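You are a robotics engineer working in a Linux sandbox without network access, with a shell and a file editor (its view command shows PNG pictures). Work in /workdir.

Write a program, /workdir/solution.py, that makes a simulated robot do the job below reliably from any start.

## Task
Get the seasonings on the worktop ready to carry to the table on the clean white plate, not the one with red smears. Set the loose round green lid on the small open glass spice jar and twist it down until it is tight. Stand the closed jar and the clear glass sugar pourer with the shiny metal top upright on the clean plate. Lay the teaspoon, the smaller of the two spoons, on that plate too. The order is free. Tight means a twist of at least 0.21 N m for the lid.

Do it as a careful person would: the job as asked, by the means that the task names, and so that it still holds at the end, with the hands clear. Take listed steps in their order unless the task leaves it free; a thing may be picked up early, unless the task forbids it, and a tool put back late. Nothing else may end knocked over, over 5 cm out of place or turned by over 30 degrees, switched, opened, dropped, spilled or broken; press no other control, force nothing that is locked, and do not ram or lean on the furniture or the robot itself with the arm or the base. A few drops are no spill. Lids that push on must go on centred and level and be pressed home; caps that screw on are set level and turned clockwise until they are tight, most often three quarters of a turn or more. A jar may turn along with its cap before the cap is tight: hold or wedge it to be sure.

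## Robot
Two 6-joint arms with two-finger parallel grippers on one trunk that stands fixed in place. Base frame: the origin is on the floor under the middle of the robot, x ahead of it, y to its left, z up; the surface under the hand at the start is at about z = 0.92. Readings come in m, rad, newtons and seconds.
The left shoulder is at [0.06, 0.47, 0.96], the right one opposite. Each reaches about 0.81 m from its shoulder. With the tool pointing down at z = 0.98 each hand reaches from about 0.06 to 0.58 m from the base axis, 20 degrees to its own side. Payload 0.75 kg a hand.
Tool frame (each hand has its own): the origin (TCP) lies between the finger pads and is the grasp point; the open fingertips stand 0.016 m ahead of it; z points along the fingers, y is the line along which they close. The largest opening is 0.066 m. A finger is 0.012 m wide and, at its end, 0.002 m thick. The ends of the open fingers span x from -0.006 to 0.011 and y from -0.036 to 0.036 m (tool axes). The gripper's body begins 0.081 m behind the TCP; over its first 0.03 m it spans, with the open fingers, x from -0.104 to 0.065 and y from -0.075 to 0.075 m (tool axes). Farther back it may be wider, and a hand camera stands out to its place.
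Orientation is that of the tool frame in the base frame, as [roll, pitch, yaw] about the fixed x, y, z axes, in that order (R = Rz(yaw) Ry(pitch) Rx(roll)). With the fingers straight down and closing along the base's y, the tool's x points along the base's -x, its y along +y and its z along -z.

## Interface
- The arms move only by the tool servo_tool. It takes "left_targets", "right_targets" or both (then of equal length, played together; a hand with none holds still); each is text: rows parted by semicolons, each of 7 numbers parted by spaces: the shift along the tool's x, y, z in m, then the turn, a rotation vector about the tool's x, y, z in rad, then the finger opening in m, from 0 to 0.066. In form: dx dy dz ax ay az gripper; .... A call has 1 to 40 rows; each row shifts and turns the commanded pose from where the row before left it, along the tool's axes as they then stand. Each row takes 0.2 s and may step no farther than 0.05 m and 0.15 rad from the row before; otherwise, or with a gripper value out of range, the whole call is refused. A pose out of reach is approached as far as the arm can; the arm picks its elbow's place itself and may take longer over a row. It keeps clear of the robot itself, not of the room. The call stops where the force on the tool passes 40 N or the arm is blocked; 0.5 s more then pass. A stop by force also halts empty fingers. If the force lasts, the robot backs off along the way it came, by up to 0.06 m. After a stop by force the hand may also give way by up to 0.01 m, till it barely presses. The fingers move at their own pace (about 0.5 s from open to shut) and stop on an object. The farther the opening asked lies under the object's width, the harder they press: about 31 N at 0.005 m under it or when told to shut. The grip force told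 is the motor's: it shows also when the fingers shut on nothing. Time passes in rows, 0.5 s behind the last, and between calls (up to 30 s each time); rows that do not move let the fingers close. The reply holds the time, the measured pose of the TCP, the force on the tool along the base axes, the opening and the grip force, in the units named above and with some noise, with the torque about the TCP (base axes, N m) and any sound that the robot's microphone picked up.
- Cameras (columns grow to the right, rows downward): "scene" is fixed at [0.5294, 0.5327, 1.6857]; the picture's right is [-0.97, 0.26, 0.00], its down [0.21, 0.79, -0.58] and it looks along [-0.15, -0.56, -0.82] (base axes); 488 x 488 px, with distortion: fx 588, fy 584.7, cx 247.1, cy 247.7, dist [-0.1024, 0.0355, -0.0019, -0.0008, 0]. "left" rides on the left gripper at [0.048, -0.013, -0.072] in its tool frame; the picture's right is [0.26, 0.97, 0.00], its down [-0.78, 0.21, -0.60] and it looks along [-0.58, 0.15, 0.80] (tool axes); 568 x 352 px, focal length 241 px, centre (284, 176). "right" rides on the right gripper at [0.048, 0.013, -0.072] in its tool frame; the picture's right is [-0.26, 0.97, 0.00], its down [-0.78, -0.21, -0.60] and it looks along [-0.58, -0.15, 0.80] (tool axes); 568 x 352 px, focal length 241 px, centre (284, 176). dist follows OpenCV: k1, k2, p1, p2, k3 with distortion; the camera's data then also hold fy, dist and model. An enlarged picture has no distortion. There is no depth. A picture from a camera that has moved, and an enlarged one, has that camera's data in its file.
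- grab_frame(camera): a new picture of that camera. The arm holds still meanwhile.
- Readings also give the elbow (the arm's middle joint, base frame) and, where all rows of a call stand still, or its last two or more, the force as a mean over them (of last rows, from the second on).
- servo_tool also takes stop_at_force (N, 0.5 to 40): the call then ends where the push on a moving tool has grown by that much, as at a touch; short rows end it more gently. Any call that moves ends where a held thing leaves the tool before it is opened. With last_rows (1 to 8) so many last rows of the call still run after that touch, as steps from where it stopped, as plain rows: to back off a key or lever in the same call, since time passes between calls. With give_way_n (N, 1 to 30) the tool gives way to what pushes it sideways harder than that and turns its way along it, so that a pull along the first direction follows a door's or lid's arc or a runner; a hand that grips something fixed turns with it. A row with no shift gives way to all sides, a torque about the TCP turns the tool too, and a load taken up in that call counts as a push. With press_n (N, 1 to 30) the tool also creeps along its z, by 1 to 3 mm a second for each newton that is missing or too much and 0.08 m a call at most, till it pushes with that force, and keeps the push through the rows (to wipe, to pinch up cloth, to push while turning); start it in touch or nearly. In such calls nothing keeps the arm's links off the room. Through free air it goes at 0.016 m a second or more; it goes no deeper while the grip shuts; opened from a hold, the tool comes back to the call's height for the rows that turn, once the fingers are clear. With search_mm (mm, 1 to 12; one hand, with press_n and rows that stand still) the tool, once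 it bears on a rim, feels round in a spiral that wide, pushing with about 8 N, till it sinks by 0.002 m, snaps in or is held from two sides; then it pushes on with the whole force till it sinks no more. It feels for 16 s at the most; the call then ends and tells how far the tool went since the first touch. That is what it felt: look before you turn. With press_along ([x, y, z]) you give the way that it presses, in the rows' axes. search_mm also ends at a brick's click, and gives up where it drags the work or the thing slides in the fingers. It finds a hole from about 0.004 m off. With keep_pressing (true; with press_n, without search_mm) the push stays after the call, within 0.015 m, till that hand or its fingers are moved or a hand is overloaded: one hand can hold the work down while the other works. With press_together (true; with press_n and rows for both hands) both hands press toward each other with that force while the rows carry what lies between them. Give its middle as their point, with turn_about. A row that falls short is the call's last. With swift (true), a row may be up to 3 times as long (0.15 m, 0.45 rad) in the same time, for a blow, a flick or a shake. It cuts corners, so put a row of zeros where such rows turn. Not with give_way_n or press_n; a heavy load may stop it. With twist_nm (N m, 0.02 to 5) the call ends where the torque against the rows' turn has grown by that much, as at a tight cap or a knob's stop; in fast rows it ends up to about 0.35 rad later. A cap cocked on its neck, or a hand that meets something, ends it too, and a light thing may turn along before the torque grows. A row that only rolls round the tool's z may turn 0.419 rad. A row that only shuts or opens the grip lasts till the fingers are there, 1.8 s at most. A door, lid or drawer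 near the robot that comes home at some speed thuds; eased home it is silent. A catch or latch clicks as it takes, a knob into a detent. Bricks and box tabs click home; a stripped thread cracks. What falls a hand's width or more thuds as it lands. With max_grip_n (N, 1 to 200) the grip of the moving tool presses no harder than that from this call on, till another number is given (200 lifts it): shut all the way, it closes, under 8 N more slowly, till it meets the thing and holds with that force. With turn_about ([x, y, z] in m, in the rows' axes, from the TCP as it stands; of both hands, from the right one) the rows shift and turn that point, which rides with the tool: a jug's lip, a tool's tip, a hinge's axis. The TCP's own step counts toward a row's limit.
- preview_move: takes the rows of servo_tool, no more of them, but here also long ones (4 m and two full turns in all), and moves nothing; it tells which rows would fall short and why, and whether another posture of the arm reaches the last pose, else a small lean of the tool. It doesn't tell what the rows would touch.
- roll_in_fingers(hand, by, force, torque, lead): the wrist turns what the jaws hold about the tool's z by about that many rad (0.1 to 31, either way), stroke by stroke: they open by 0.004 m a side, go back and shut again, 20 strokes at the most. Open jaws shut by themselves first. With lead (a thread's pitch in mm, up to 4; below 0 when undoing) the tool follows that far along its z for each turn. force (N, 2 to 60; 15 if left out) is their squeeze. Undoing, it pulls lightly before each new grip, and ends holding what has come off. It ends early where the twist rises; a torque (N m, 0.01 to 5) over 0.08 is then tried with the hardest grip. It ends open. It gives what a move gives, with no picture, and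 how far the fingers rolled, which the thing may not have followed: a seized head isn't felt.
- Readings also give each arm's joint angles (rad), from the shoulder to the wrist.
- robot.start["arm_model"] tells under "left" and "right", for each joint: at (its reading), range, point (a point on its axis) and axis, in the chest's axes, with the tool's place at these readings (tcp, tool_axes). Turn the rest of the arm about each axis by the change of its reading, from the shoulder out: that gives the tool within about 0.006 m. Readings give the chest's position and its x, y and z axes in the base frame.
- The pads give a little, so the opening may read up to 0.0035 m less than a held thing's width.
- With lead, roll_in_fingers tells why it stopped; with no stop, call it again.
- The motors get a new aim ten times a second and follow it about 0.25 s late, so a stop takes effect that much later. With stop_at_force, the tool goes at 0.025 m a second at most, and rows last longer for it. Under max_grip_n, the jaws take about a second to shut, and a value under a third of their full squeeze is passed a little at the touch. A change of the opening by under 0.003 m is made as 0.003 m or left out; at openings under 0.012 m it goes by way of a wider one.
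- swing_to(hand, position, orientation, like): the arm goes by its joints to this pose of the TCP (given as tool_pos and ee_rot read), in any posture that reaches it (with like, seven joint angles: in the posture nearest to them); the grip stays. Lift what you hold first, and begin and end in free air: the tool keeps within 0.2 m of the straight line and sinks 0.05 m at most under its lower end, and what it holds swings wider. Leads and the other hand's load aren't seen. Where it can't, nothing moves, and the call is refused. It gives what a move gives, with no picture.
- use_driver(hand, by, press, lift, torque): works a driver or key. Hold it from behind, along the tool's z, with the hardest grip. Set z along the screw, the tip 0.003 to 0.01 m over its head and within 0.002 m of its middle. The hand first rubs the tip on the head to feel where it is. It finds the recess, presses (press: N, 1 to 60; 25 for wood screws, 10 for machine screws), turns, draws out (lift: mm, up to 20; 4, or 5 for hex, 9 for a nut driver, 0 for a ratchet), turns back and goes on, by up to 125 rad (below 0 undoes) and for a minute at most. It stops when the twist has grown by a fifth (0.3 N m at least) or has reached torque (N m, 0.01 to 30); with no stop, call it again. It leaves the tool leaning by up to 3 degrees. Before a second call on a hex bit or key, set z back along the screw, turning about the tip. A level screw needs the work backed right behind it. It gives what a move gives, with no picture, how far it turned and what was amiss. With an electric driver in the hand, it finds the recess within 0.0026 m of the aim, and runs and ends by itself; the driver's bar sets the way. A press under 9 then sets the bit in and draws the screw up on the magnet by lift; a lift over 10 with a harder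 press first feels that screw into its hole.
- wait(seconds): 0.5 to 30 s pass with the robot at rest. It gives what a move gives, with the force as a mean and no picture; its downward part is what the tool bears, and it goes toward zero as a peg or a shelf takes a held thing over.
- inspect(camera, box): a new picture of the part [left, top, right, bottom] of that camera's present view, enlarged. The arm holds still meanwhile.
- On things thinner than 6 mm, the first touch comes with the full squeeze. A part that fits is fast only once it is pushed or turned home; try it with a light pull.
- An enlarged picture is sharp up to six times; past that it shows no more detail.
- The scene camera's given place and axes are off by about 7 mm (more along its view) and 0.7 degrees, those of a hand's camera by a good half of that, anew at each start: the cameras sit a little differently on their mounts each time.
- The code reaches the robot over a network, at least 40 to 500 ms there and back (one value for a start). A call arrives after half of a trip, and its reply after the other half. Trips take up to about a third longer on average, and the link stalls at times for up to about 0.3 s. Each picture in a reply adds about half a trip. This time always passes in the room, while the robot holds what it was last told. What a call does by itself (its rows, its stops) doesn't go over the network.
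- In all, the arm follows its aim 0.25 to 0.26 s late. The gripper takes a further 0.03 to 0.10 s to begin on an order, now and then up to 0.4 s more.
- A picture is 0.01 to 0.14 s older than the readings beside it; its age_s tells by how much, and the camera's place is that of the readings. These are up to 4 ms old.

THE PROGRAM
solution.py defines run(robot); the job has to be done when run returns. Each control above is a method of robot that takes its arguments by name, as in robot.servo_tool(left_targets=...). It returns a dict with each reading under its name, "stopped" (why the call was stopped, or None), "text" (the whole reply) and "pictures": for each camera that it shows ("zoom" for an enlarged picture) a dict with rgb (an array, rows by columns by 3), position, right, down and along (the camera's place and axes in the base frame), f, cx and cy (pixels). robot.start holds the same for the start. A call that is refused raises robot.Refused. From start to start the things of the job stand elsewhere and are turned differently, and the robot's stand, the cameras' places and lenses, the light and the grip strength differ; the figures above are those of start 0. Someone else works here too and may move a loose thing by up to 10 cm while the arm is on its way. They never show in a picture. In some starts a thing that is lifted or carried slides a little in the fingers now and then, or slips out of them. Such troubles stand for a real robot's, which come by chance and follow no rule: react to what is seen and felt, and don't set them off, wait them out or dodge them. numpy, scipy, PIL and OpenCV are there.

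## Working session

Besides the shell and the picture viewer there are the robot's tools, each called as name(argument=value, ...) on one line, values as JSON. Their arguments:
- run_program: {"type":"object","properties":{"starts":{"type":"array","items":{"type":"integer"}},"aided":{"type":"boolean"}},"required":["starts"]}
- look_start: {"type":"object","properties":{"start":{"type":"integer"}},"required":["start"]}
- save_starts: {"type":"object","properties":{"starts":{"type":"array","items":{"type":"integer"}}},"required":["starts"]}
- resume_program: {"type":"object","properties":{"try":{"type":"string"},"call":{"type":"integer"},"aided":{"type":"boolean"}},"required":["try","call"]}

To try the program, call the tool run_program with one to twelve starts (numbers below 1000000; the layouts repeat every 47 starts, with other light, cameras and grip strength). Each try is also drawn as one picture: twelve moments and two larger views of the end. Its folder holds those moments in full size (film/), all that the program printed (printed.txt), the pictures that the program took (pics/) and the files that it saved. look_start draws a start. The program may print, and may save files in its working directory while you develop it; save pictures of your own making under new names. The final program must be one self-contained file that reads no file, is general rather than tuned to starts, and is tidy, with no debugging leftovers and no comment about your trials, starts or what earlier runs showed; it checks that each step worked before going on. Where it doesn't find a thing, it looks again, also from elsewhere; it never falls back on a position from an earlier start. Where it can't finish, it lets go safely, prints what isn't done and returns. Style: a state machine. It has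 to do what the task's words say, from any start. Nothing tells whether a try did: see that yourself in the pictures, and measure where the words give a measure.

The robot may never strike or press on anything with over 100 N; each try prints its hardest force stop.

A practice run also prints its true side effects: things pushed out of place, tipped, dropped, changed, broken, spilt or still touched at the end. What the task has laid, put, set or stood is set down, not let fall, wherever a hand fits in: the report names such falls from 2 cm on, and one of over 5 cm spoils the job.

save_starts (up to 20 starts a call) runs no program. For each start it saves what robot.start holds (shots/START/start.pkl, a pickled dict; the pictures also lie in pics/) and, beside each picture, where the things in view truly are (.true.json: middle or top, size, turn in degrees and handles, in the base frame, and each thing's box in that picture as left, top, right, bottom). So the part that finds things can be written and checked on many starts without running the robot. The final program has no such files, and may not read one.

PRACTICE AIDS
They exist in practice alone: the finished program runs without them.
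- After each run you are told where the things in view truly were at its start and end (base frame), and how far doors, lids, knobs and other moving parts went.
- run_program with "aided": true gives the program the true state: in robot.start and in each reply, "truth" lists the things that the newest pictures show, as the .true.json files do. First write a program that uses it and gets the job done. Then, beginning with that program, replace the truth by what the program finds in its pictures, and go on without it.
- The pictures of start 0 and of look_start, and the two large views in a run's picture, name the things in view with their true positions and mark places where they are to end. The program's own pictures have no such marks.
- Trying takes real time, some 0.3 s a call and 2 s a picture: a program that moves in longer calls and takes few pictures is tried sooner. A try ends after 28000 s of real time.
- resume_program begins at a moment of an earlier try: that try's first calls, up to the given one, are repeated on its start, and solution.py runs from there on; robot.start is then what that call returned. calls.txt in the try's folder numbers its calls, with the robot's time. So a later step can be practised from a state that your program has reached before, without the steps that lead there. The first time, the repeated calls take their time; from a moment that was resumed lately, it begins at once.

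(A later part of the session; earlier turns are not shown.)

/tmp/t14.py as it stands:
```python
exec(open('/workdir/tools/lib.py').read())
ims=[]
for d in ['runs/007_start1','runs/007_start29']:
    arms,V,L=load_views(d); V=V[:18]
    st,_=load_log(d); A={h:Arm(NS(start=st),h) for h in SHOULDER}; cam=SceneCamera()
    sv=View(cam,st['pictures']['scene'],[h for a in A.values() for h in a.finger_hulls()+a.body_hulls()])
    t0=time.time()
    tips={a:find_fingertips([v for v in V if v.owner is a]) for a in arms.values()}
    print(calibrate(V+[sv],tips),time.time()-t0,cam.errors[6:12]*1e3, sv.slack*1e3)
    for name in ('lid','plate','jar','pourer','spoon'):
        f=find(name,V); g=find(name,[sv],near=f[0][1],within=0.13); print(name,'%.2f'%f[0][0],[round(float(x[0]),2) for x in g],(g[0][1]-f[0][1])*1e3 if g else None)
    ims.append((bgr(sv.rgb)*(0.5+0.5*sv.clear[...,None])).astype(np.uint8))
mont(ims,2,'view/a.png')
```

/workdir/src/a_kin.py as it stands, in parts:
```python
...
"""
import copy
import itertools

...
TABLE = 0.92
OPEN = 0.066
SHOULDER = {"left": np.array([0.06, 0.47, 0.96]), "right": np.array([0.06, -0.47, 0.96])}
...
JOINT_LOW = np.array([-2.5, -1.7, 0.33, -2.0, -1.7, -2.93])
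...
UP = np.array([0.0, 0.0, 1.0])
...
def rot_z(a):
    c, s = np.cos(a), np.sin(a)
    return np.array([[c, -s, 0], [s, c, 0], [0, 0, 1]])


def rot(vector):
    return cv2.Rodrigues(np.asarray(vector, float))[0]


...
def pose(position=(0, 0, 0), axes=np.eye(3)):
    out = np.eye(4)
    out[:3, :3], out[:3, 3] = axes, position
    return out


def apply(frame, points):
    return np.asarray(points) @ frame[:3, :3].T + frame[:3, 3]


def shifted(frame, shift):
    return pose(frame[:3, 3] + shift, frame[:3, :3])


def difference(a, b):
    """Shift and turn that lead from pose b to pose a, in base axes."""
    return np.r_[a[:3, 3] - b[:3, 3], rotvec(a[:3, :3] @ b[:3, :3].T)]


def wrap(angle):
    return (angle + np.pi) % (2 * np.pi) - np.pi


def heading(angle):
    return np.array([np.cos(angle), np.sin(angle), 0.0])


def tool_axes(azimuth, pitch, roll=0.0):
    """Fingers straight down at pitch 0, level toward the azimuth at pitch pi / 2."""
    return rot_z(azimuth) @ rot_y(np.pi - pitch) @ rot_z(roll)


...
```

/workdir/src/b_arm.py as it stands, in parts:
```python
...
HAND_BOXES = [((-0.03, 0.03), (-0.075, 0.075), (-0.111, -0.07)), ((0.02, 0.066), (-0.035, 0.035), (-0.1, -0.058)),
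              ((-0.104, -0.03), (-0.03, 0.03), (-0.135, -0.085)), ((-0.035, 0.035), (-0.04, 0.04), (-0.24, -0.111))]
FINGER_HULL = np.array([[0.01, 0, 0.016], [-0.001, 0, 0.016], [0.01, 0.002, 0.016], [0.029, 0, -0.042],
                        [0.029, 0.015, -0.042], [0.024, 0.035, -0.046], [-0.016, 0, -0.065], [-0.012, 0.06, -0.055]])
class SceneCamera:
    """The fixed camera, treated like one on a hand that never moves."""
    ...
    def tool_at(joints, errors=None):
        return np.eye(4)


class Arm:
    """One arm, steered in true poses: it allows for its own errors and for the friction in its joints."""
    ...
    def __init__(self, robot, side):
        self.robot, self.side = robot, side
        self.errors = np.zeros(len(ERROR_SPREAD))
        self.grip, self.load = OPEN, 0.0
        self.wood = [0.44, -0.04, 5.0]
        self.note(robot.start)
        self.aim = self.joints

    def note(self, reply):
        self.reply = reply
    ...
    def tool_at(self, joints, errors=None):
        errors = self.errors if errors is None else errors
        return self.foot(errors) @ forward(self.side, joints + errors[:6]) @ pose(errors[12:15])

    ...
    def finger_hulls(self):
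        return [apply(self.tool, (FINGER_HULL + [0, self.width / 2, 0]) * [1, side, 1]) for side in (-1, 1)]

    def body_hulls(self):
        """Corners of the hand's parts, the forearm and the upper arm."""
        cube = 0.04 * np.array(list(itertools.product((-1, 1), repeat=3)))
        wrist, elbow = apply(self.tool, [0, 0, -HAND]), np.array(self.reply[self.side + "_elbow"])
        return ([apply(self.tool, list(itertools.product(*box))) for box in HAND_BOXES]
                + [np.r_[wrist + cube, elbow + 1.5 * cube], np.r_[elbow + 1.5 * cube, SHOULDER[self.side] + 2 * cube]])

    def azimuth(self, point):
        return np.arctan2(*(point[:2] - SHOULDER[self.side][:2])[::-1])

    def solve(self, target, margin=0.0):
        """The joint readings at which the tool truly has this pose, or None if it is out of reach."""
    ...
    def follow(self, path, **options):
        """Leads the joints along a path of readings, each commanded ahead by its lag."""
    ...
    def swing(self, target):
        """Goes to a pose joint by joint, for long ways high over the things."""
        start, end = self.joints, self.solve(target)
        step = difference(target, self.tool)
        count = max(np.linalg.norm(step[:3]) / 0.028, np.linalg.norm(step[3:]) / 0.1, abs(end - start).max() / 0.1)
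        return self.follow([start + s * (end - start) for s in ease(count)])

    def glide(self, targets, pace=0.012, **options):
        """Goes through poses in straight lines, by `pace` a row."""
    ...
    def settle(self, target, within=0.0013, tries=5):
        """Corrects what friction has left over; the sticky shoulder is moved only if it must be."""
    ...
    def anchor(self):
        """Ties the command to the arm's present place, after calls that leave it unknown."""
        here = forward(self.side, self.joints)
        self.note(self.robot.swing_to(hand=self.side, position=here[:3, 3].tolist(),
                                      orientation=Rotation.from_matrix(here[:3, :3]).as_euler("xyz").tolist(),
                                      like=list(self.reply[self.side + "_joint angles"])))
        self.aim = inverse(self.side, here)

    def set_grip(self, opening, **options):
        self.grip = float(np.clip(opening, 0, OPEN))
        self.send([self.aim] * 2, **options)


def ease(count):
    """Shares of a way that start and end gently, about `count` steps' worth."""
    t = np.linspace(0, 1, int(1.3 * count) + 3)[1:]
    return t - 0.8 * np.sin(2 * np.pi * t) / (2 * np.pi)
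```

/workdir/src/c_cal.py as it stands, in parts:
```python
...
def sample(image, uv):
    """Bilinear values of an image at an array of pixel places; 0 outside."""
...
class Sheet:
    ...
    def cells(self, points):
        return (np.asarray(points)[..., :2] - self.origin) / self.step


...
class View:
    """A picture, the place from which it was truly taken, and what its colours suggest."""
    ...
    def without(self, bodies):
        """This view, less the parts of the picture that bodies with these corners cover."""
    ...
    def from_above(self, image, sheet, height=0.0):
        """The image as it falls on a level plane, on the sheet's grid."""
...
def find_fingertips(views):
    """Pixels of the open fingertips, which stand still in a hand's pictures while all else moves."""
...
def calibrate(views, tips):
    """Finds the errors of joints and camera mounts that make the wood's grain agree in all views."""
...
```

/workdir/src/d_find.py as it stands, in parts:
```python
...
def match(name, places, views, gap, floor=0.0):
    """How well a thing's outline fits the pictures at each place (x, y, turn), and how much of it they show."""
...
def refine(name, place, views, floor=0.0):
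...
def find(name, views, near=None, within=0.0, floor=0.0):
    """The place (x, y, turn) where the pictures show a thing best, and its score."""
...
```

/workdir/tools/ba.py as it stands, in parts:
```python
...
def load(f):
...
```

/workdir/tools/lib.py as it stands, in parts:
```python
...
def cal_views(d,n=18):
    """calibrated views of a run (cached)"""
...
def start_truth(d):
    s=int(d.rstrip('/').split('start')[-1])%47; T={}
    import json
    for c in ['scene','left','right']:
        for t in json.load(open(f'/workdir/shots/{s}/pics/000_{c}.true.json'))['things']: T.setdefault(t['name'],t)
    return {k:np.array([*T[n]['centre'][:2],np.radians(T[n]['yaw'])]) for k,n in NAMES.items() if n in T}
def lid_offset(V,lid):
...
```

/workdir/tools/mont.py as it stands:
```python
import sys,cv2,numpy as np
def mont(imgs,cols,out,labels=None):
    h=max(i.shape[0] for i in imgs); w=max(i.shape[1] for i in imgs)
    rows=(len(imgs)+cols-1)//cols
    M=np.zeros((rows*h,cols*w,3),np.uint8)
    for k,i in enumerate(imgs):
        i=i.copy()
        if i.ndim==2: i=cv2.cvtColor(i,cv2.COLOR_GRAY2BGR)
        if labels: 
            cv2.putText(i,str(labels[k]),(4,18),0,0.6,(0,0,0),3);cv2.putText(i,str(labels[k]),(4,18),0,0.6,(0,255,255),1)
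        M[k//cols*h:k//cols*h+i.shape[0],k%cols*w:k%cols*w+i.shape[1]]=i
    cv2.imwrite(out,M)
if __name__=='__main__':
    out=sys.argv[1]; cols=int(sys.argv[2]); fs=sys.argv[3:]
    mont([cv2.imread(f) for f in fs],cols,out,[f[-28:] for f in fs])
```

View /workdir/view/a.png

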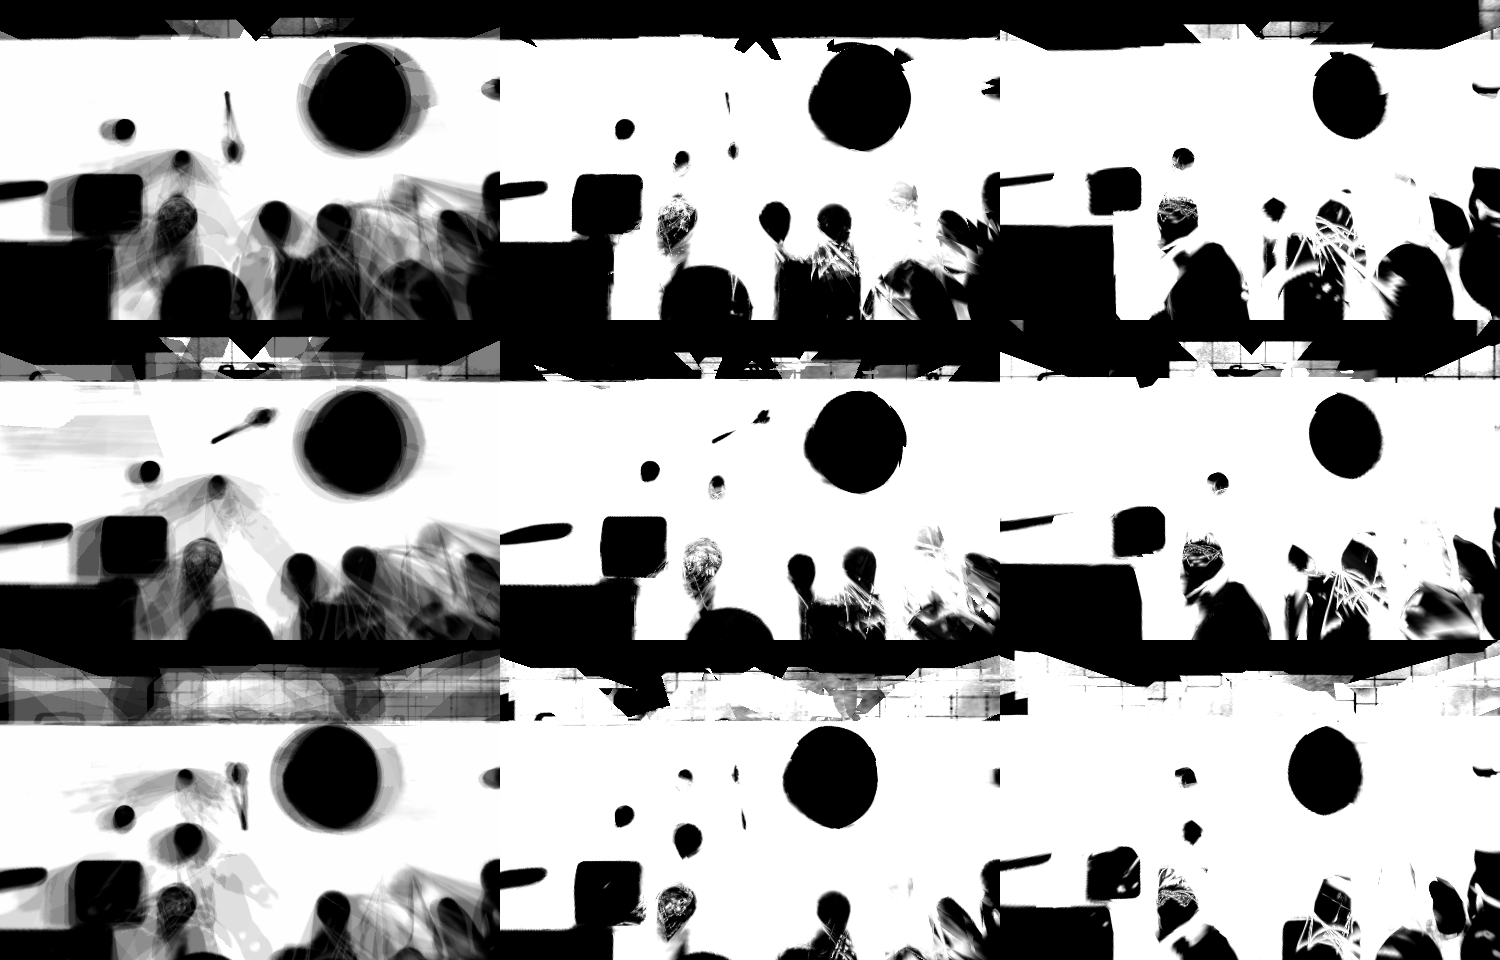

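```bash
cd /workdir && sed -i "s#st,_=load_log(d);#st=pickle.load(open('shots/%s/start.pkl'%d.split('start')[-1],'rb'));#" /tmp/t14.py && python3 /tmp/t14.py
```

```text
0.9992111076049227 13.573521852493286 [ 7.73 -6.95 -7.4  13.12  9.07 13.2 ] [ 0.   -0.   -0.    0.03  0.02  0.03]
lid 0.90 [] None
plate 0.92 [0.7, 0.7, 0.7] [-0.6 -0.9  0. ]
jar 0.60 [0.38, 0.38] [0.3 0.5 0. ]
pourer 0.63 [0.44, 0.43, 0.22] [ 0.2 -0.3  0. ]
spoon 0.79 [0.45, 0.25, 0.24] [ -0.2  -1.5 -14. ]
0.9995319082540178 13.402093887329102 [-9.5  -9.27  6.24 -6.82  2.95 -8.73] [-0.01 -0.01  0.   -0.02  0.01 -0.02]
lid 0.91 [0.75, 0.18, 0.17] [-0.1 -1.   0. ]
plate 0.87 [] None
jar 0.60 [0.51, 0.51] [-0.4 -1.6  0. ]
pourer 0.55 [0.36, 0.36, 0.12] [0.5 0.3 0. ]
spoon 0.83 [0.57, 0.35, 0.33] [-0.6  0.5  0. ]
```

View /workdir/view/a.png

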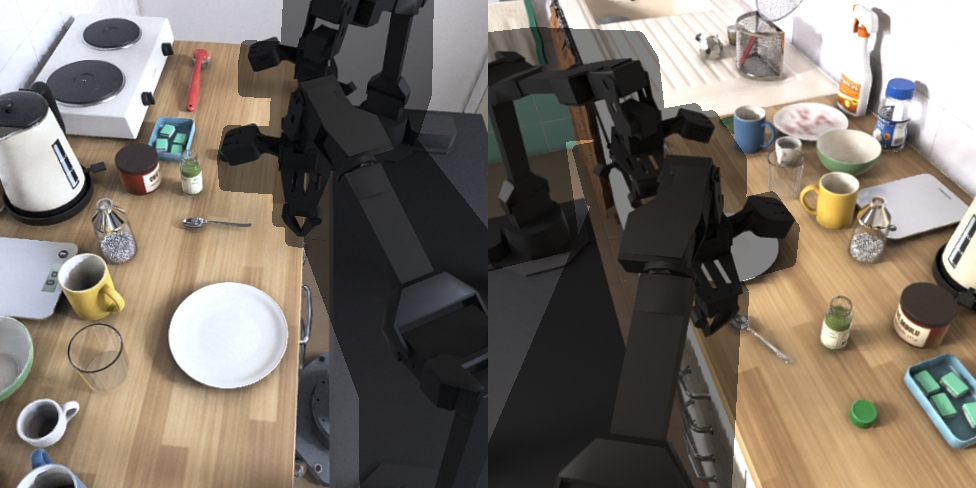

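```bash
cd /workdir && cat > src/e_plan.py <<'E'
# ---------------------------------------------------------------- the scene

# Round things as stacks of cylinders: radius, top.
BODIES = {"plate": [(0.1, 0.02)], "lid": [(0.0193, 0.018)], "jar": [(0.0215, 0.083), (0.0193, 0.104)],
          "pourer": [(0.034, 0.1), (0.024, 0.117), (0.0135, 0.135)]}
LOW_THINGS = ("plate", "lid", "spoon")
PLATE_PROFILE = ([0.054, 0.1, 0.101], [0.007, 0.02, 0.0])
CLUTTER_TOP = 0.1


def cylinders(name, frame):
    """A thing with its foot in this pose, as upright cylinders: x, y, radius, top."""
    if name == "spoon":
        along = apply(frame, SPOON[:, :1] * [1, 0, 0])
        return np.c_[along[:, :2], SPOON[:, 1] + 0.002, along[:, 2] + SPOON[:, 2] + 0.002]
    return np.array([[*frame[:2, 3], radius, frame[2, 3] + top] for radius, top in BODIES[name]])


def skin(name, frame):
    """Points all round a thing, from its foot to its top."""
    ring = np.array([heading(a) for a in np.linspace(0, 2 * np.pi, 4 if name == "spoon" else 16, endpoint=False)])
    return np.concatenate([[x, y, z] + radius * ring for x, y, radius, top in cylinders(name, frame)
                           for z in (frame[2, 3], top)])


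class Scene:
    """Where the things of the job are, and what else stands on the worktop."""

    def __init__(self):
        self.places = {}
        self.edge = 0.25
        self.crowding = np.zeros(SEARCH.shape, np.float32)

    def chart(self, views):
        """Takes whatever isn't bare wood, nor a thing of the job, for clutter."""
        views = [view.without([skin(name, self.frame(name)) for name in self.places]) for view in views]
        seen = sum(v.from_above(v.clear, SEARCH) for v in views)
        wood = sum(v.from_above(v.clear * v.colours["wood"], SEARCH) for v in views)
        rows = wood.sum(1) / (seen.sum(1) + 1)
        front = max(range(8, 50), key=lambda i: rows[i:i + 6].min() - rows[i - 3:i].min())
        self.edge = SEARCH.place([front, 0])[0]
        taken = (wood < 0.45 * seen) & (seen > 1.5)
        taken[:front + 3] = False
        taken = ndimage.binary_opening(taken, np.ones((3, 3)))
        self.crowding = np.maximum(0.2 - SEARCH.step * (ndimage.distance_transform_edt(~taken) - 1), 0).astype(np.float32)

    def off_plate_centre(self, place):
        return np.linalg.norm(place[..., :2] - self.places["plate"][:2], axis=-1)

    def floor(self, name, place):
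        """How high over the worktop a thing's foot rests at a place."""
        if name == "plate" or "plate" not in self.places:
            return 0.0
        if name == "spoon":
            feet = self.off_plate_centre(place + np.outer([-0.065, 0.047], heading(place[2])))
        else:
            feet = abs(self.off_plate_centre(place) + np.array([-1, 1]) * BODIES[name][0][0])
        return np.interp(feet, *PLATE_PROFILE).mean()

    def frame(self, name, place=None):
        place = self.places[name] if place is None else place
        return pose([place[0], place[1], TABLE + self.floor(name, place)], rot_z(place[2]))

    def solids(self, skip=()):
        return np.concatenate([cylinders(name, self.frame(name)) for name in self.places if name not in skip]
                              + [[[0, 0, 0, -1.0]]])

    def gap(self, points, solids):
        """The least distance from points to these cylinders or to the clutter."""
        points = points.reshape(-1, 3)
        points = points[points[:, 2] < TABLE + 0.2]
        if not len(points):
            return 0.1
        side = np.c_[np.hypot(points[:, :1] - solids[:, 0], points[:, 1:2] - solids[:, 1]) - solids[:, 2],
                     0.2 - sample(self.crowding, SEARCH.cells(points)[:, ::-1])]
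        over = points[:, 2:] - np.r_[solids[:, 3], TABLE + CLUTTER_TOP]
        return np.hypot(np.maximum(side, 0), np.maximum(over, 0)).min()


# ---------------------------------------------------------------- planning

def box_points(spans):
    axes = [np.linspace(low, high, int((high - low) / 0.022) + 2) for low, high in spans]
    return np.array(list(itertools.product(*axes)))


HAND_POINTS = np.concatenate([box_points(box) for box in HAND_BOXES])


def finger_points(opening):
    return np.array([[x, side * (opening / 2 + y), 0.016 - back] for back in np.linspace(0, 0.08, 8) for side in (-1, 1)
                     for x in (-0.001 - 0.16 * back, 0.01 + 0.33 * back) for y in (0, 0.002 + 0.42 * back)])


def hold(point, pad, pitch, tilt=0.0, turn=0.0):
    """The tool's pose, in a thing's own axes, that brings a point between the pads to a point of the thing."""
    axes = rot([tilt, 0, 0]) @ tool_axes(turn, pitch)
    return pose(np.array(point) - axes @ pad, axes)


# The ways to hold each thing, with a cost for the less safe ones.
HOLDS = {
    "spoon": [(hold([-0.003, 0, 0.0105], [0.0045, 0, 0.009], pitch, tilt, turn), 0.8 * pitch + 4 * abs(tilt))
              for pitch in (0, 0.25, 0.5, 0.7) for tilt in (0, -0.15, 0.15) for turn in (0, np.pi)],
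    "lid": [(hold([0, 0, 0.011], [0.0045, 0, 0.007], pitch), pitch) for pitch in (0, 0.25, 0.5)],
    "jar": [(hold([0, 0, 0.06], [0.0045, 0, 0.004], pitch), abs(pitch - 0.75)) for pitch in (0.5, 0.75, 0.9, 1.05)],
    "pourer": [(hold([0, 0, 0.1245 + min(0.012 / np.cos(pitch), 0.0075 / np.sin(pitch))], [0.0045, 0, 0.004], pitch),
                abs(pitch - 0.8)) for pitch in (0.5, 0.65, 0.8, 0.95, 1.1)],
}
CAP_HOLD = hold([0, 0, 0.003], [0, 0, 0.016], 0.0)
STEADY_HOLD = hold([0, 0, 0.065], [0.0045, 0, 0.004], 1.45)
OPENINGS = {"spoon": 0.026, "lid": 0.06, "jar": OPEN, "pourer": 0.056}
LIFT = 0.016


def risk(gap):
    return np.exp((0.01 - gap) / 0.005) if gap > 0.002 else np.inf


def strain(arm, tool):
    """A cost for poses near the end of an arm's reach or with its forearm rolled far."""
    q = arm.solve(tool, 0.02)
    return np.inf if q is None else 0.25 * q[3] ** 2 + 0.02 * q[5] ** 2 + np.exp((JOINT_LOW[2] - q[2]) / 0.15)


def above(arm, tool):
    """A pose over this one, and nearer to the shoulder if need be, with all of the hand higher than the things."""
    lowest = apply(tool, np.r_[HAND_POINTS, finger_points(OPEN)])[:, 2].min()
    for back in np.arange(0, 0.25, 0.02):
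        high = shifted(tool, max(TABLE + 0.17 - lowest, 0) * UP - back * heading(arm.azimuth(tool[:3, 3])))
        if arm.solve(high, 0.04) is not None:
            return high
    return None


def stand_off(tool):
    """The pose from which the hand has its last look at a thing, and to which it first withdraws."""
    return shifted(tool, 0.015 * UP - 0.045 * tool[:3, 2])


def between(a, b, count):
    step = difference(b, a)
    return [pose(a[:3, 3] + s * step[:3], rot(s * step[3:]) @ a[:3, :3]) for s in np.linspace(0, 1, count)]


class Move:
    """A plan to carry a thing: the arm, its hold, and the poses of the tool from the grasp to the release."""

    def __init__(self, cost, arm=None, grasp=None, goal=None, way=None):
        self.cost, self.arm, self.grasp, self.goal, self.way = cost, arm, grasp, goal, way


class Planner:
    """Picks grasps and ways that keep a hand, and what it carries, clear of all else."""

    def __init__(self, scene, name):
        self.scene, self.name = scene, name
        self.others, self.tall = scene.solids([name]), scene.solids((name,) + LOW_THINGS)
        self.low = scene.solids([n for n in scene.places if n == name or n not in LOW_THINGS])
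        self.loose = scene.solids([name, "plate"])
        self.fingers = finger_points(OPENINGS[name])

    def hand_gap(self, tools, on_plate=False):
        body = np.array([apply(tool, HAND_POINTS) for tool in tools])
        fingers = np.array([apply(tool, self.fingers) for tool in tools])
        return min(self.scene.gap(body, self.others), body[..., 2].min() - TABLE + 0.005,
                   self.scene.gap(fingers, self.loose if on_plate else self.others))

    def reach_cost(self, arm, place, grasp, bound=np.inf):
        """The cost of bringing the open hand down to a thing at a place, or up from it."""
        frame = self.scene.frame(self.name, place)
        tool = frame @ grasp
        cost = strain(arm, tool)
        if cost < bound:
            near = stand_off(tool)
            high = above(arm, near)
            if high is None or arm.solve(near) is None:
                return np.inf
            tools = between(tool, near, 4)[:-1] + between(near, high, 5)
            cost += risk(self.hand_gap(tools, frame[2, 3] > TABLE))
        return cost

    def turned(self, arm, place, grasp):
        """A place with each turn that is worth trying: round things can be taken from any side."""
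        if self.name == "spoon":
            return [place]
        wide = 2.0 if grasp[2, 2] < -0.99 else 1.0
        return [np.r_[place[:2], arm.azimuth(place) + turn] for turn in wide * np.linspace(-1, 1, 9)]

    def best_reaches(self, arm, goals, grasp, count):
        """The cheapest few of (cost, place) for reaching the goals with a grasp."""
        best = []
        for place, extra in sorted(goals, key=lambda goal: goal[1]):
            bound = best[-1][0] if len(best) == count else 30.0
            if extra > bound:
                break
            options = [(extra + self.reach_cost(arm, p, grasp, bound - extra), p) for p in self.turned(arm, place, grasp)]
            best = sorted(best + [min(options, key=lambda o: o[0])], key=lambda o: o[0])[:count]
        return [option for option in best if option[0] < 30.0]

    def carry(self, arm, start, goal, grasp, bend):
        """A low way, bent sideways by `bend`, for carrying the thing: its cost and the tool's poses."""
        line = goal[:2] - start[:2]
        length = np.linalg.norm(line) + 1e-6
        lean = np.arctan2(-grasp[1, 0], -grasp[0, 0])
        turns = [wrap(p[2] + lean - arm.azimuth(p)) for p in (start, goal)]
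        shares = np.linspace(0, 1, int(max(length / 0.015, abs(turns[1] - turns[0]) / 0.2)) + 2)
        route = (start[:2] + np.outer(shares, line)
                 + np.outer(bend * np.sin(np.pi * shares), [-line[1], line[0]]) / length)
        frames = [pose([*xy, TABLE], rot_z(arm.azimuth(xy) + turn - lean))
                  for xy, turn in zip(route, np.interp(shares, [0, 1], turns))]
        skins = np.array([skin(self.name, frame) for frame in frames])
        over = np.hypot(skins[..., :1] - self.low[:, 0], skins[..., 1:2] - self.low[:, 1]).min(1) < self.low[:, 2] + 0.012
        ground = np.where(over, self.low[:, 3] - TABLE, 0).max(1)
        heights = LIFT + (ground - 0.6 * np.linalg.norm(route[:, None] - route, axis=2)).max(1)
        way = [shifted(frame, height * UP) @ grasp for frame, height in zip(frames, heights)]
        cost = max(strain(arm, tool) for tool in way) + length + 4 * abs(bend)
        cost += 30 * max(self.scene.edge + 0.03 - route[:, 0].min(), 0)
        if cost < np.inf:
            cost += risk(min(self.hand_gap(way), self.scene.gap(skins + heights[:, None, None] * UP, self.tall)))
        return cost, way

    def deliver(self, arm, start, grasp, goals, cost=0.0, bound=np.inf):
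        """The best move of a thing that is held at `start` to one of the goals."""
        best = Move(bound)
        for put_cost, goal in self.best_reaches(arm, goals, grasp, 3):
            for bend in (0, 0.03, -0.03, 0.06, -0.06, 0.1, -0.1, 0.15, -0.15):
                if cost + put_cost + 4 * abs(bend) < best.cost:
                    carry_cost, way = self.carry(arm, start, goal, grasp, bend)
                    if cost + put_cost + carry_cost < best.cost:
                        ends = [self.scene.frame(self.name, place) @ grasp for place in (start, goal)]
                        best = Move(cost + put_cost + carry_cost, arm, grasp, goal, ends[:1] + way + ends[1:])
        return best

    def move(self, arms, goals):
        """The best move of the thing to one of the goals (place, cost); its arm is None if there is none."""
        best = Move(25.0)
        picks = [(extra + cost, arm, place, grasp) for arm in arms for grasp, extra in HOLDS[self.name]
                 for cost, place in self.best_reaches(arm, [(self.scene.places[self.name], 0.0)], grasp, 1)]
        least = min([extra for _, extra in goals], default=np.inf)
        for cost, arm, place, grasp in sorted(picks, key=lambda pick: pick[0])[:8]:
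            if cost + least < best.cost:
                move = self.deliver(arm, place, grasp, goals, cost, best.cost)
                best = move if move.arm else best
        return best


def plate_goals(scene, name):
    """Places on the plate for a thing, with costs, that leave room for those still to come."""
    centre = scene.places["plate"] * [1, 1, 0]
    if name == "spoon":
        # Its bowl points to the jar's side, as the jar is the slimmer neighbour.
        return [(centre + 0.047 * heading(np.pi + side) + (side + turn) * UP, abs(side - 0.2) + 0.6 * (turn < 0))
                for side in np.linspace(-0.8, 1.0, 10) for turn in (np.pi / 2, -np.pi / 2)]
    spots = {}
    for thing in ("jar", "pourer"):
        radius = BODIES[thing][0][0]
        places = np.array([centre + (reach - radius) * heading(a) for reach in (0.05, 0.055, 0.06, 0.065)
                           for a in np.linspace(0, 2 * np.pi, 24, endpoint=False)])
        solids = scene.solids(["plate", "jar", "pourer"] if name == "jar" else ["plate", "pourer"])
        gaps = (np.linalg.norm(places[:, None, :2] - solids[:, :2], axis=2) - solids[:, 2]).min(1) - radius
        slope = np.maximum(scene.off_plate_centre(places) + radius - PLATE_PROFILE[0][0], 0) / radius
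        spots[thing] = places, np.array([risk(gap + 0.002) for gap in gaps]) + 6 * slope ** 2
    places, costs = spots[name]
    if name == "jar":
        others, other_costs = spots["pourer"]
        gaps = np.linalg.norm(places[:, None] - others, axis=2) - BODIES["jar"][0][0] - BODIES["pourer"][0][0]
        other_costs = other_costs + 25 * np.linalg.norm(others[:, :2] - scene.places["pourer"][:2], axis=1)
        costs = costs + (np.vectorize(risk, otypes=[float])(gaps) + other_costs - other_costs.min()).min(1)
    return [(place, cost) for place, cost in zip(places, costs) if cost < costs.min() + 2]


def free_spots(scene, name):
    """Places on the bare worktop for a thing, with a cost for near neighbours and for the worktop's edge."""
    spots, solids = [], scene.solids([name])
    for x, y in itertools.product(scene.edge + np.arange(0.05, 0.28, 0.025), np.arange(-0.35, 0.16, 0.025)):
        place = np.array([x, y, 0.0])
        radius = 0.07 if name == "spoon" else BODIES[name][0][0]
        gap = scene.gap(place + TABLE * UP, solids) - radius
        if gap > 0.015:
            spots.append((place, 0.02 / gap + 0.04 / (x - scene.edge)))
    return spots


E
python3 - <<'E'
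exec(open('/workdir/tools/lib.py').read())
print(len(HAND_POINTS))
ims=[]
for d in ['runs/007_start1','runs/007_start29','runs/006_start7','runs/006_start0','runs/006_start23','runs/006_start28']:
    d='/workdir/'+d
    arms,V,L=cal_views(d)
    if '006' in d: V=V[:10]+V[19:29]
    V=V[:20 if '006' in d else 18]
    sc=Scene(); T=start_truth(d); off=lid_offset(V,T['lid'])
    for k in T: sc.places[k]=T[k]+off
    t0=time.time(); sc.chart(V); print(d[-10:],sc.edge,time.time()-t0)
    im=np.dstack([np.clip((0.2-sc.crowding)*5000,0,255)]*3).astype(np.uint8); im=cv2.resize(im,None,fx=2,fy=2)
    for x,y,r,t in sc.solids(): cv2.circle(im,(int((y+.5)*500),int((x-.18)*500)),int(r*500),(0,0,255),1)
    cv2.line(im,(0,int((sc.edge-.18)*500)),(500,int((sc.edge-.18)*500)),(255,0,0))
    ims.append(im)
    pickle.dump(sc.__dict__,open(d+'/scene.pkl','wb'))
mont(ims,3,'/workdir/view/a.png')
E
```

```text
411
007_start1 0.26 0.0370182991027832
07_start29 0.304 0.034951210021972656
006_start7 0.352 0.0386195182800293
006_start0 0.26 0.03676152229309082
06_start23 0.252 0.04580998420715332
06_start28 0.256 0.042795658111572266
```

View /workdir/view/a.png

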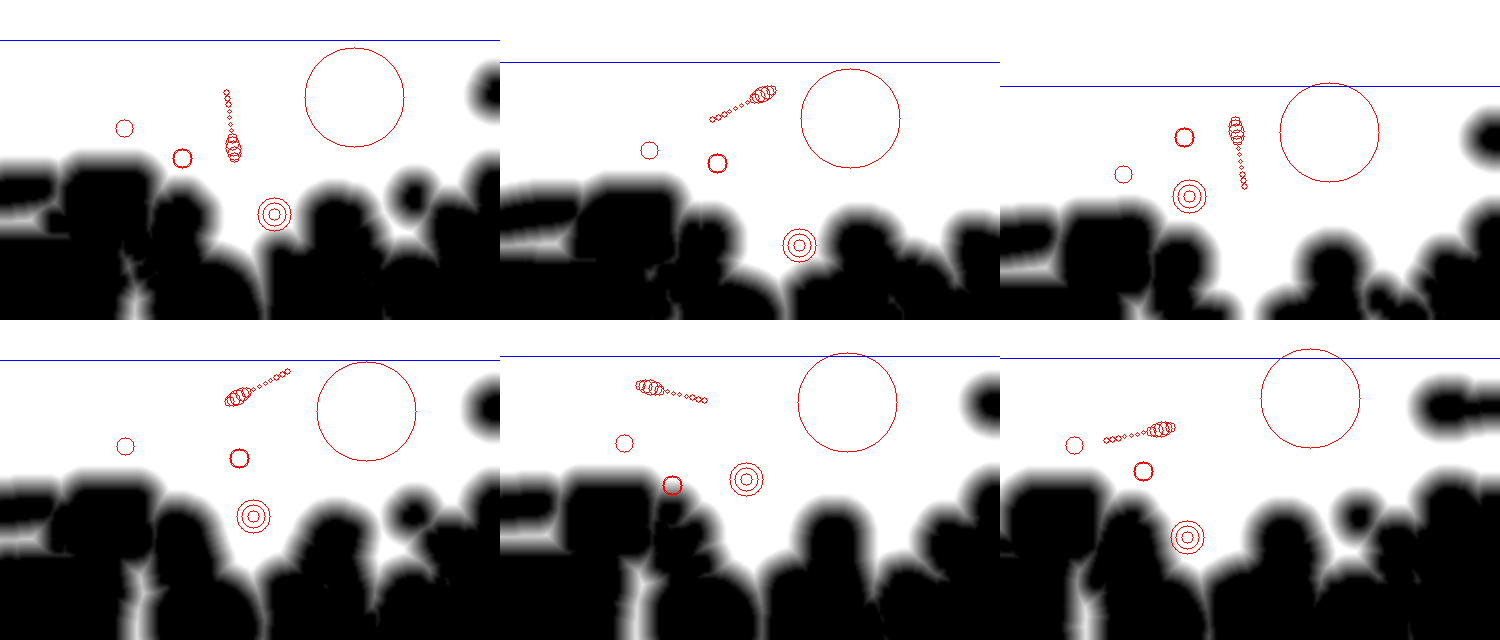

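```bash
cd /workdir && python3 - <<'E'
p='src/e_plan.py'; s=open(p).read()
s=s.replace('''        taken[:front + 3] = False
''','''        taken[:front + 3] = False
        for x, y, radius, _ in self.solids():
            taken &= np.linalg.norm(SEARCH.points()[..., :2] - [x, y], axis=2) > radius + 0.015
''')
s=s.replace('''CLUTTER_TOP = 0.1
''','''CLUTTER_TOP = 0.1
LID_SEAT = 0.086
''')
s=s.replace('''        if name == "spoon":
            feet =''','''        if name == "lid" and "jar" in self.places and np.linalg.norm((place - self.places["jar"])[:2]) < 0.02:
            return self.floor("jar", self.places["jar"]) + LID_SEAT
        if name == "spoon":
            feet =''')
s=s.replace('''        self.edge = 0.25
''','''        self.edge = 0.25
        self.held_hand = np.zeros((0, 4))
''')
s=s.replace('''+ [[[0, 0, 0, -1.0]]])''','''+ [self.held_hand])''')
s=s.replace('''        self.others, self.tall = scene.solids([name]), scene.solids((name,) + LOW_THINGS)
        self.low = scene.solids([n for n in scene.places if n == name or n not in LOW_THINGS])
        self.loose = scene.solids([name, "plate"])
''','''        passed_over = LOW_THINGS + (("jar",) if name == "lid" else ())
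        self.others, self.tall = scene.solids([name]), scene.solids((name,) + passed_over)
        self.low = np.concatenate([cylinders(n, scene.frame(n)) for n in passed_over if n != name and n in scene.places])
        self.loose = scene.solids([name, "plate"])
''')
s+='''def steady_cost(scene, left, place):
    """The cost of the left hand's level hold on the jar at a place, and the tool's pose for it."""
    tool = scene.frame("jar", np.r_[place[:2], left.azimuth(place)]) @ STEADY_HOLD
    if strain(left, tool) == np.inf:
        return np.inf, tool
    near = stand_off(tool)
    tools = between(tool, near, 3) + between(near, shifted(near, 0.15 * UP), 6)
    points = np.array([apply(t, np.r_[HAND_POINTS, finger_points(OPEN)]) for t in tools])
    return strain(left, tool) + risk(scene.gap(points, scene.solids(["jar"]))), tool


def work_cost(scene, left, right, place):
    """How well a place suits the jar while the left hand steadies it and the right one screws the lid on."""
    top = pose([place[0], place[1], TABLE + LID_SEAT], rot_z(right.azimuth(place))) @ CAP_HOLD
    cost = strain(right, shifted(top, 0.04 * UP))
    if cost < np.inf:
        solids = scene.solids(["jar"])
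        sweep = np.array([apply(top @ pose(axes=rot_z(a)), finger_points(OPEN)) for a in np.linspace(0, np.pi, 7)])
        cost += risk(scene.gap(sweep, solids) - 0.005) + steady_cost(scene, left, place)[0]
        cost += risk(np.linalg.norm((place - scene.places["lid"])[:2]) - 0.07)
        cost += strain(left, scene.frame("jar", np.r_[place[:2], left.azimuth(place)]) @ HOLDS["jar"][2][0])
    return cost + 0.04 / max(place[0] - scene.edge, 0.001)


'''
open(p,'w').write(s)

p='src/b_arm.py'; s=open(p).read()
s=s.replace('''        return self.follow([start + s * (end - start) for s in ease(count)])
''','''        for rise in np.arange(0, 0.4, 0.04):
            path = [start + s * (end - start) - [0, rise * np.sin(np.pi * s), 0, 0, 0, 0] for s in ease(count)]
            heights = [apply(self.tool_at(q), HAND_CORNERS)[:, 2].min() for q in path]
            if min(heights) > min(heights[0], heights[-1]) - 0.008:
                break
        return self.follow(path)
''')
s=s.replace('''FINGER_HULL = np''','''HAND_CORNERS = np.array([(0, 0.033, 0.016), (0, -0.033, 0.016)] + [c for b in HAND_BOXES for c in itertools.product(*b)])
FINGER_HULL = np''')
s=s.replace('''        self.aim = self.joints

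    def note''','''        self.aim = None

    def note''')
s=s.replace('''                self.aim = self.joints
                return False''','''                self.anchor()
                return False''')
open(p,'w').write(s)
p='src/a_kin.py'; s=open(p).read()
s=s.replace('import copy\n','import collections\nimport copy\n')
open(p,'w').write(s)
E
cat > src/f_job.py <<'E'
# ---------------------------------------------------------------- the job

# Poses of the hands for the first look round: azimuth toward the middle, reach, height, pitch, roll.
SURVEY = [(0.45, 0.32, 1.19, 0.0, -0.6), (0.57, 0.45, 1.13, 0.0, -1.6), (0.9, 0.43, 1.19, 0.15, -0.6),
          (1.05, 0.5, 1.13, 0.17, 0.0), (0.85, 0.52, 1.19, 0.5, 0.4), (0.75, 0.58, 1.13, 0.5, -0.2),
          (0.75, 0.46, 1.12, 0.0, 0.6), (0.5, 0.42, 1.19, 0.15, 1.2), (0.7, 0.36, 1.12, 0.6, 0.0)]
PARKED = (-0.35, 0.2, 1.17, 0.2, 0.0)
WEIGHTS = {"spoon": 0.02, "lid": 0.01, "jar": 0.1, "pourer": 0.25}
WIDTHS = {"spoon": (0.001, 0.012), "lid": (0.031, 0.043), "jar": (0.036, 0.047), "pourer": (0.015, 0.036)}


class Trouble(Exception):
    """A step didn't work out as planned."""


def station(arm, azimuth, reach, height, pitch, roll):
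    side = 1 if arm.side == "left" else -1
    position = SHOULDER[arm.side] * [1, 1, 0] + reach * heading(-side * azimuth) + height * UP
    return pose(position, tool_axes(-side * azimuth, pitch, side * roll))


class Job:
    """The state machine: each state is a method that does one step and returns the next state."""

    def __init__(self, robot):
        self.robot = robot
        self.arms = self.left, self.right = Arm(robot, "left"), Arm(robot, "right")
        self.camera, self.scene = SceneCamera(), Scene()
        self.visits = collections.Counter()
        self.held, self.tight = None, False

    # ------------------------------------------------------------ seeing

    def look(self, owner):
        hidden = [hull for arm in self.arms for hull in arm.finger_hulls() + ([] if arm is owner else arm.body_hulls())]
        if self.held:
            name, move = self.held
            hidden.append(apply(move.arm.tool @ np.linalg.inv(move.grasp), skin(name, np.eye(4))))
        return View(owner, self.robot.grab_frame(camera=owner.side)["pictures"][owner.side], hidden)

    def unblocked(self, views, name):
        """The views without the parts where taller things stand in front of this one."""
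        tall = [self.scene.frame(other) for other in ("jar", "pourer")]
        middle = self.scene.frame(name)[:3, 3]
        return [view.without([skin(other, frame) for other, frame in zip(("jar", "pourer"), tall)
                              if other != name and not (self.held and self.held[0] == other) and frame[:2, 3].tolist() != middle[:2].tolist()
                              and (name == "plate" or np.linalg.norm(frame[:3, 3] - view.eye) < np.linalg.norm(middle - view.eye))])
                for view in views]

    def review(self, *owners):
        """Brings the things' places up to date from new pictures; tells whether any has moved."""
        views, moved = [self.look(owner) for owner in (self.camera,) + owners], False
        for name, old in list(self.scene.places.items()):
            if self.held and self.held[0] == name:
                continue
            clear, floor = self.unblocked(views, name), self.scene.floor(name, old)
            seen = match(name, old[None], clear, 0.004, floor)[1][0]
            if seen < 0.2:
                continue
            place = refine(name, old, clear, floor)
            score = match(name, place[None], clear, 0.004, floor)[0][0]
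            self.trace("review", thing=name, seen=seen, score=score, shift=place - old, place=place)
            if score < SURE[name]:
                found = find(name, clear, old, 0.13, floor)
                if not found or found[0][0] < SURE[name]:
                    self.trace("missing", thing=name)
                    continue
                place = found[0][1]
            moved |= np.linalg.norm((place - old) * [1, 1, 0.05 * (name == "spoon")]) > 0.006
            self.scene.places[name] = place
        return moved

    def trace(self, *a, **k):
        pass

    # ------------------------------------------------------------ moving

    def travel(self, arm, target):
        """Goes up and then over the things to a pose."""
        high = above(arm, arm.tool)
        if high is not None and high[2, 3] > arm.tool[2, 3] + 0.01:
            arm.glide([high], 0.025)
        arm.grip = OPEN
        if not arm.swing(target):
            raise Trouble(f"the {arm.side} arm was stopped")

    def park(self, arm):
        if np.linalg.norm(difference(station(arm, *PARKED), arm.tool)[:3]) > 0.05:
            self.travel(arm, station(arm, *PARKED))

    def approach(self, arm, tool):
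        """Brings a hand to its stand-off before a grasp; tells whether all is still as it was planned for."""
        near = stand_off(tool)
        self.travel(arm, above(arm, near))
        if self.review(arm):
            return False
        if not arm.glide([near], 0.02):
            raise Trouble(f"the {arm.side} arm was stopped")
        return not self.review(arm)

    def take(self, name, arm, grasp, turn):
        """Closes a hand on a thing from its stand-off."""
        place = self.scene.places[name]
        tool = self.scene.frame(name, place if name == "spoon" else np.r_[place[:2], turn]) @ grasp
        arm.grip = OPENINGS[name]
        arm.glide([tool @ pose([0, 0, -0.02]), tool], 0.008)
        miss = arm.settle(tool)
        self.trace("at grasp", thing=name, miss=difference(arm.tool, tool))
        if miss > 0.005:
            raise Trouble(f"the hand didn't get to the {name}")
        arm.set_grip(0)
        self.trace("shut", thing=name, width=arm.width, miss=difference(arm.tool, tool))
        self.check_hold(name, arm)
        return tool

    def check_hold(self, name, arm):
        if not WIDTHS[name][0] < arm.width < WIDTHS[name][1]:
            raise Trouble(f"the {name} isn't in the fingers as it should be")

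    def release(self, name, arm):
        arm.load = 0.0
        arm.set_grip(OPENINGS[name])
        self.held = None
        arm.glide([arm.tool @ pose([0, 0, -0.02]), stand_off(arm.tool)], 0.01)

    def transfer(self, name, goals, arms):
        """Carries a thing to one of the goals; tells whether there was a way to try it."""
        move = Planner(self.scene, name).move(arms, goals())
        self.trace("plan", thing=name, cost=move.cost, arm=move.arm and move.arm.side, goal=move.goal, grasp=move.grasp)
        if move.arm is None:
            return False
        arm = move.arm
        self.park(self.right if arm is self.left else self.left)
        if not self.approach(arm, move.way[0]):
            return True
        start = move.way[0] @ np.linalg.inv(move.grasp)
        self.take(name, arm, move.grasp, np.arctan2(start[1, 0], start[0, 0]))
        self.held, arm.load = (name, move), WEIGHTS[name]
        for _ in range(3):
            arm.glide(move.way[1:-1], 0.012)
            self.trace("carried", thing=name, width=arm.width, miss=difference(arm.tool, move.way[-2]))
            self.check_hold(name, arm)
            if not self.review(arm):
                break
            move = Planner(self.scene, name).deliver(arm, move.goal, move.grasp, goals())
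            if move.arm is None:
                raise Trouble(f"there is no way to set the {name} down")
        low = shifted(move.way[-1], 0.008 * UP)
        arm.glide([low], 0.006)
        arm.settle(low, 0.002)
        arm.glide([shifted(move.way[-1], -0.003 * UP)], 0.003)
        self.trace("down", thing=name, width=arm.width, miss=difference(arm.tool, move.way[-1]))
        self.scene.places[name] = move.goal
        self.release(name, arm)
        self.review(arm)
        return True

    def bring(self, name, goals):
        """One move that gets a thing nearer to its goals: straight there, or to where the left hand can go on."""
        if self.transfer(name, goals, self.arms):
            return
        if self.transfer(name, lambda: relay_spots(self.scene, self.left, name), [self.right]):
            return
        raise Trouble(f"there is no free way for the {name}")

    def on_plate(self, name):
        return self.scene.off_plate_centre(self.scene.places[name]) < 0.06

    # ------------------------------------------------------------ states

    def survey(self):
        for arm in self.arms:
            arm.anchor()
            arm.swing(station(arm, *PARKED))
        views, tips = [self.look(self.camera)], {}
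        for arm in self.arms:
            for spot in SURVEY:
                arm.swing(station(arm, *spot))
                views.append(self.look(arm))
            self.park(arm)
            tips[arm] = find_fingertips(views[-len(SURVEY):])
        share = calibrate(views, tips)
        for name in ("plate", "lid", "jar", "pourer", "spoon"):
            found = find(name, views)
            self.trace("found", thing=name, found=found)
            self.scene.places[name] = found[0][1]
        self.scene.chart(views)
        self.trace("surveyed", share=share)
        return "choose"

    def choose(self):
        if not self.on_plate("spoon"):
            return "lay_spoon"
        if not self.tight:
            return "ready_jar"
        if not self.on_plate("jar"):
            return "stand_jar"
        if not self.on_plate("pourer"):
            return "stand_pourer"
        return "check"

    def lay_spoon(self):
        self.bring("spoon", lambda: plate_goals(self.scene, "spoon"))
        return "choose"

    def work_spots(self):
        return [(place, cost + work_cost(self.scene, self.left, self.right, place))
                for place, cost in free_spots(self.scene, "jar")]

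    def ready_jar(self):
        here = work_cost(self.scene, self.left, self.right, self.scene.places["jar"])
        if here < min(cost for _, cost in self.work_spots()) + 1.0:
            return "steady_jar"
        self.bring("jar", self.work_spots)
        return "choose"

    def steady_jar(self):
        self.park(self.right)
        place = self.scene.places["jar"]
        if not self.approach(self.left, steady_cost(self.scene, self.left, place)[1]):
            return "choose"
        self.take("jar", self.left, STEADY_HOLD, self.left.azimuth(place))
        return "take_lid"

    def take_lid(self):
        return "done"

    def stand_jar(self):
        self.bring("jar", lambda: plate_goals(self.scene, "jar"))
        return "choose"

    def stand_pourer(self):
        self.bring("pourer", lambda: plate_goals(self.scene, "pourer"))
        return "choose"

    def check(self):
        for arm in self.arms:
            self.park(arm)
        self.review()
        return "done"

    def work(self, state="survey"):
        while state != "done":
            self.trace("state", state=state)
            self.visits[state] += 1
            if self.visits[state] > 4 and state != "choose":
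                break
            try:
                state = getattr(self, state)()
            except Trouble as trouble:
                print(trouble)
                break


def run(robot):
    Job(robot).work()
E
cat >> src/e_plan.py <<'E'
def relay_spots(scene, left, name):
    """Free places from which the left hand can take a thing easily."""
    reach = 0.55 if name == "spoon" else 0.66
    spots = []
    for place, cost in free_spots(scene, name):
        far = np.linalg.norm(place[:2] - SHOULDER["left"][:2]) - reach
        turns = left.azimuth(place) + np.arange(8) * np.pi / 4 if name == "spoon" else [0.0]
        spots += [(place + turn * UP, cost + np.exp(far / 0.05) + (name == "spoon") * abs(np.sin(turn - turns[0])))
                  for turn in turns if far < 0.06]
    return spots


E
cat > tools/dry.py <<'E'
"""planner dry run on the true layouts"""
exec(open('/workdir/tools/lib.py').read())
import json
def true_scene(s):
    T=start_truth(f'start{s}'); sc=Scene(); sc.places={k:T[k] for k in ("plate","lid","jar","pourer","spoon")}
    off=T['lid'][:2]-[0.43,-0.25]; sc.edge=0.25+off[0]; P=SEARCH.points()[...,:2]-off; tk=np.zeros(SEARCH.shape,bool)
    for x,y,r in [(.605,-.145,.048),(.598,.175,.042),(.55,.198,.015),(.555,.295,.02),(.79,-.07,.1)]: tk|=np.hypot(P[...,0]-x,P[...,1]-y)<r
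    tk|=(abs(P[...,0]-.565)<.047)&(abs(P[...,1]+.28)<.07); tk|=(P[...,0]>.67)&(P[...,1]>.03); tk|=(P[...,0]>.64)&(P[...,1]<-.3)
    sc.crowding=np.maximum(0.2-SEARCH.step*(ndimage.distance_transform_edt(~tk)-1),0).astype(np.float32)
    return sc
class Dry(Job):
    def __init__(s,n):
        Job.__init__(s,NS(start=pickle.load(open('/workdir/shots/0/start.pkl','rb')))); s.scene=true_scene(n); s.out=[]
    def transfer(s,name,goals,arms):
        t0=time.time(); m=Planner(s.scene,name).move(arms,goals())
        if m.arm is None: s.out.append('%s:X(%.0fs)'%(name,time.time()-t0)); return False
        g=m.goal-(s.scene.places['plate'] if s.scene.off_plate_centre(m.goal)<.06 else 0)
        s.out.append('%s:%s %.1f p%.1f (%.3f %.3f) %.0fs'%(name[:3],m.arm.side[0],m.cost,np.arccos(-m.grasp[2,2]),g[0],g[1],time.time()-t0)); s.scene.places[name]=m.goal; return True
    def steady_jar(s):
        s.out.append('cap %.1f'%work_cost(s.scene,s.left,s.right,s.scene.places['jar'])); s.tight=True; del s.scene.places['lid']; return 'choose'
    def check(s): s.out.append('OK'); return 'done'
if __name__=='__main__':
    for n in map(int,sys.argv[1:]):
        j=Dry(n); j.work('choose'); print(n,' | '.join(j.out),flush=True)
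E
python3 tools/dry.py 0 1 2 4 7 28
```

```text
0 spo:l 0.6 p0.0 (-0.046 -0.009) 0s | jar:r 0.9 p0.8 (0.400 -0.100) 0s | cap 0.4 | jar:l 2.2 p0.8 (0.000 0.039) 0s | pou:l 2.3 p1.0 (0.015 -0.027) 1s | OK
1 spo:l 2.8 p0.7 (-0.043 0.018) 0s | jar:r 1.1 p0.8 (0.425 -0.125) 0s | cap 0.3 | jar:l 2.8 p0.9 (0.019 0.033) 1s | pou:l 2.1 p1.0 (-0.008 -0.030) 1s | OK
2 spo:l 1.5 p0.5 (-0.046 -0.009) 0s | jar:r 1.7 p0.8 (0.350 -0.075) 1s | cap 0.5 | jar:l 2.4 p0.8 (0.000 0.038) 1s | pou:l 1.9 p0.8 (0.015 -0.027) 1s | OK
4 spo:r 3.5 p0.7 (-0.046 -0.009) 1s | jar:r 2.1 p0.8 (0.325 -0.175) 1s | cap 0.6 | jar:l 2.3 p0.9 (0.000 0.039) 1s | pou:l 2.1 p0.8 (0.015 -0.027) 1s | OK
7 spo:l 3.0 p0.5 (-0.046 -0.009) 0s | jar:r 1.4 p0.8 (0.425 -0.150) 0s | cap 0.6 | jar:l 2.4 p0.9 (0.000 0.039) 1s | pou:r 2.5 p1.1 (0.015 -0.027) 0s | OK
28 spo:r 5.0 p0.7 (-0.046 -0.009) 1s | jar:r 0.8 p0.8 (0.425 -0.150) 0s | cap 0.3 | jar:r 2.2 p0.8 (-0.010 0.037) 0s | pou:r 2.2 p0.8 (0.022 -0.022) 1s | OK
```

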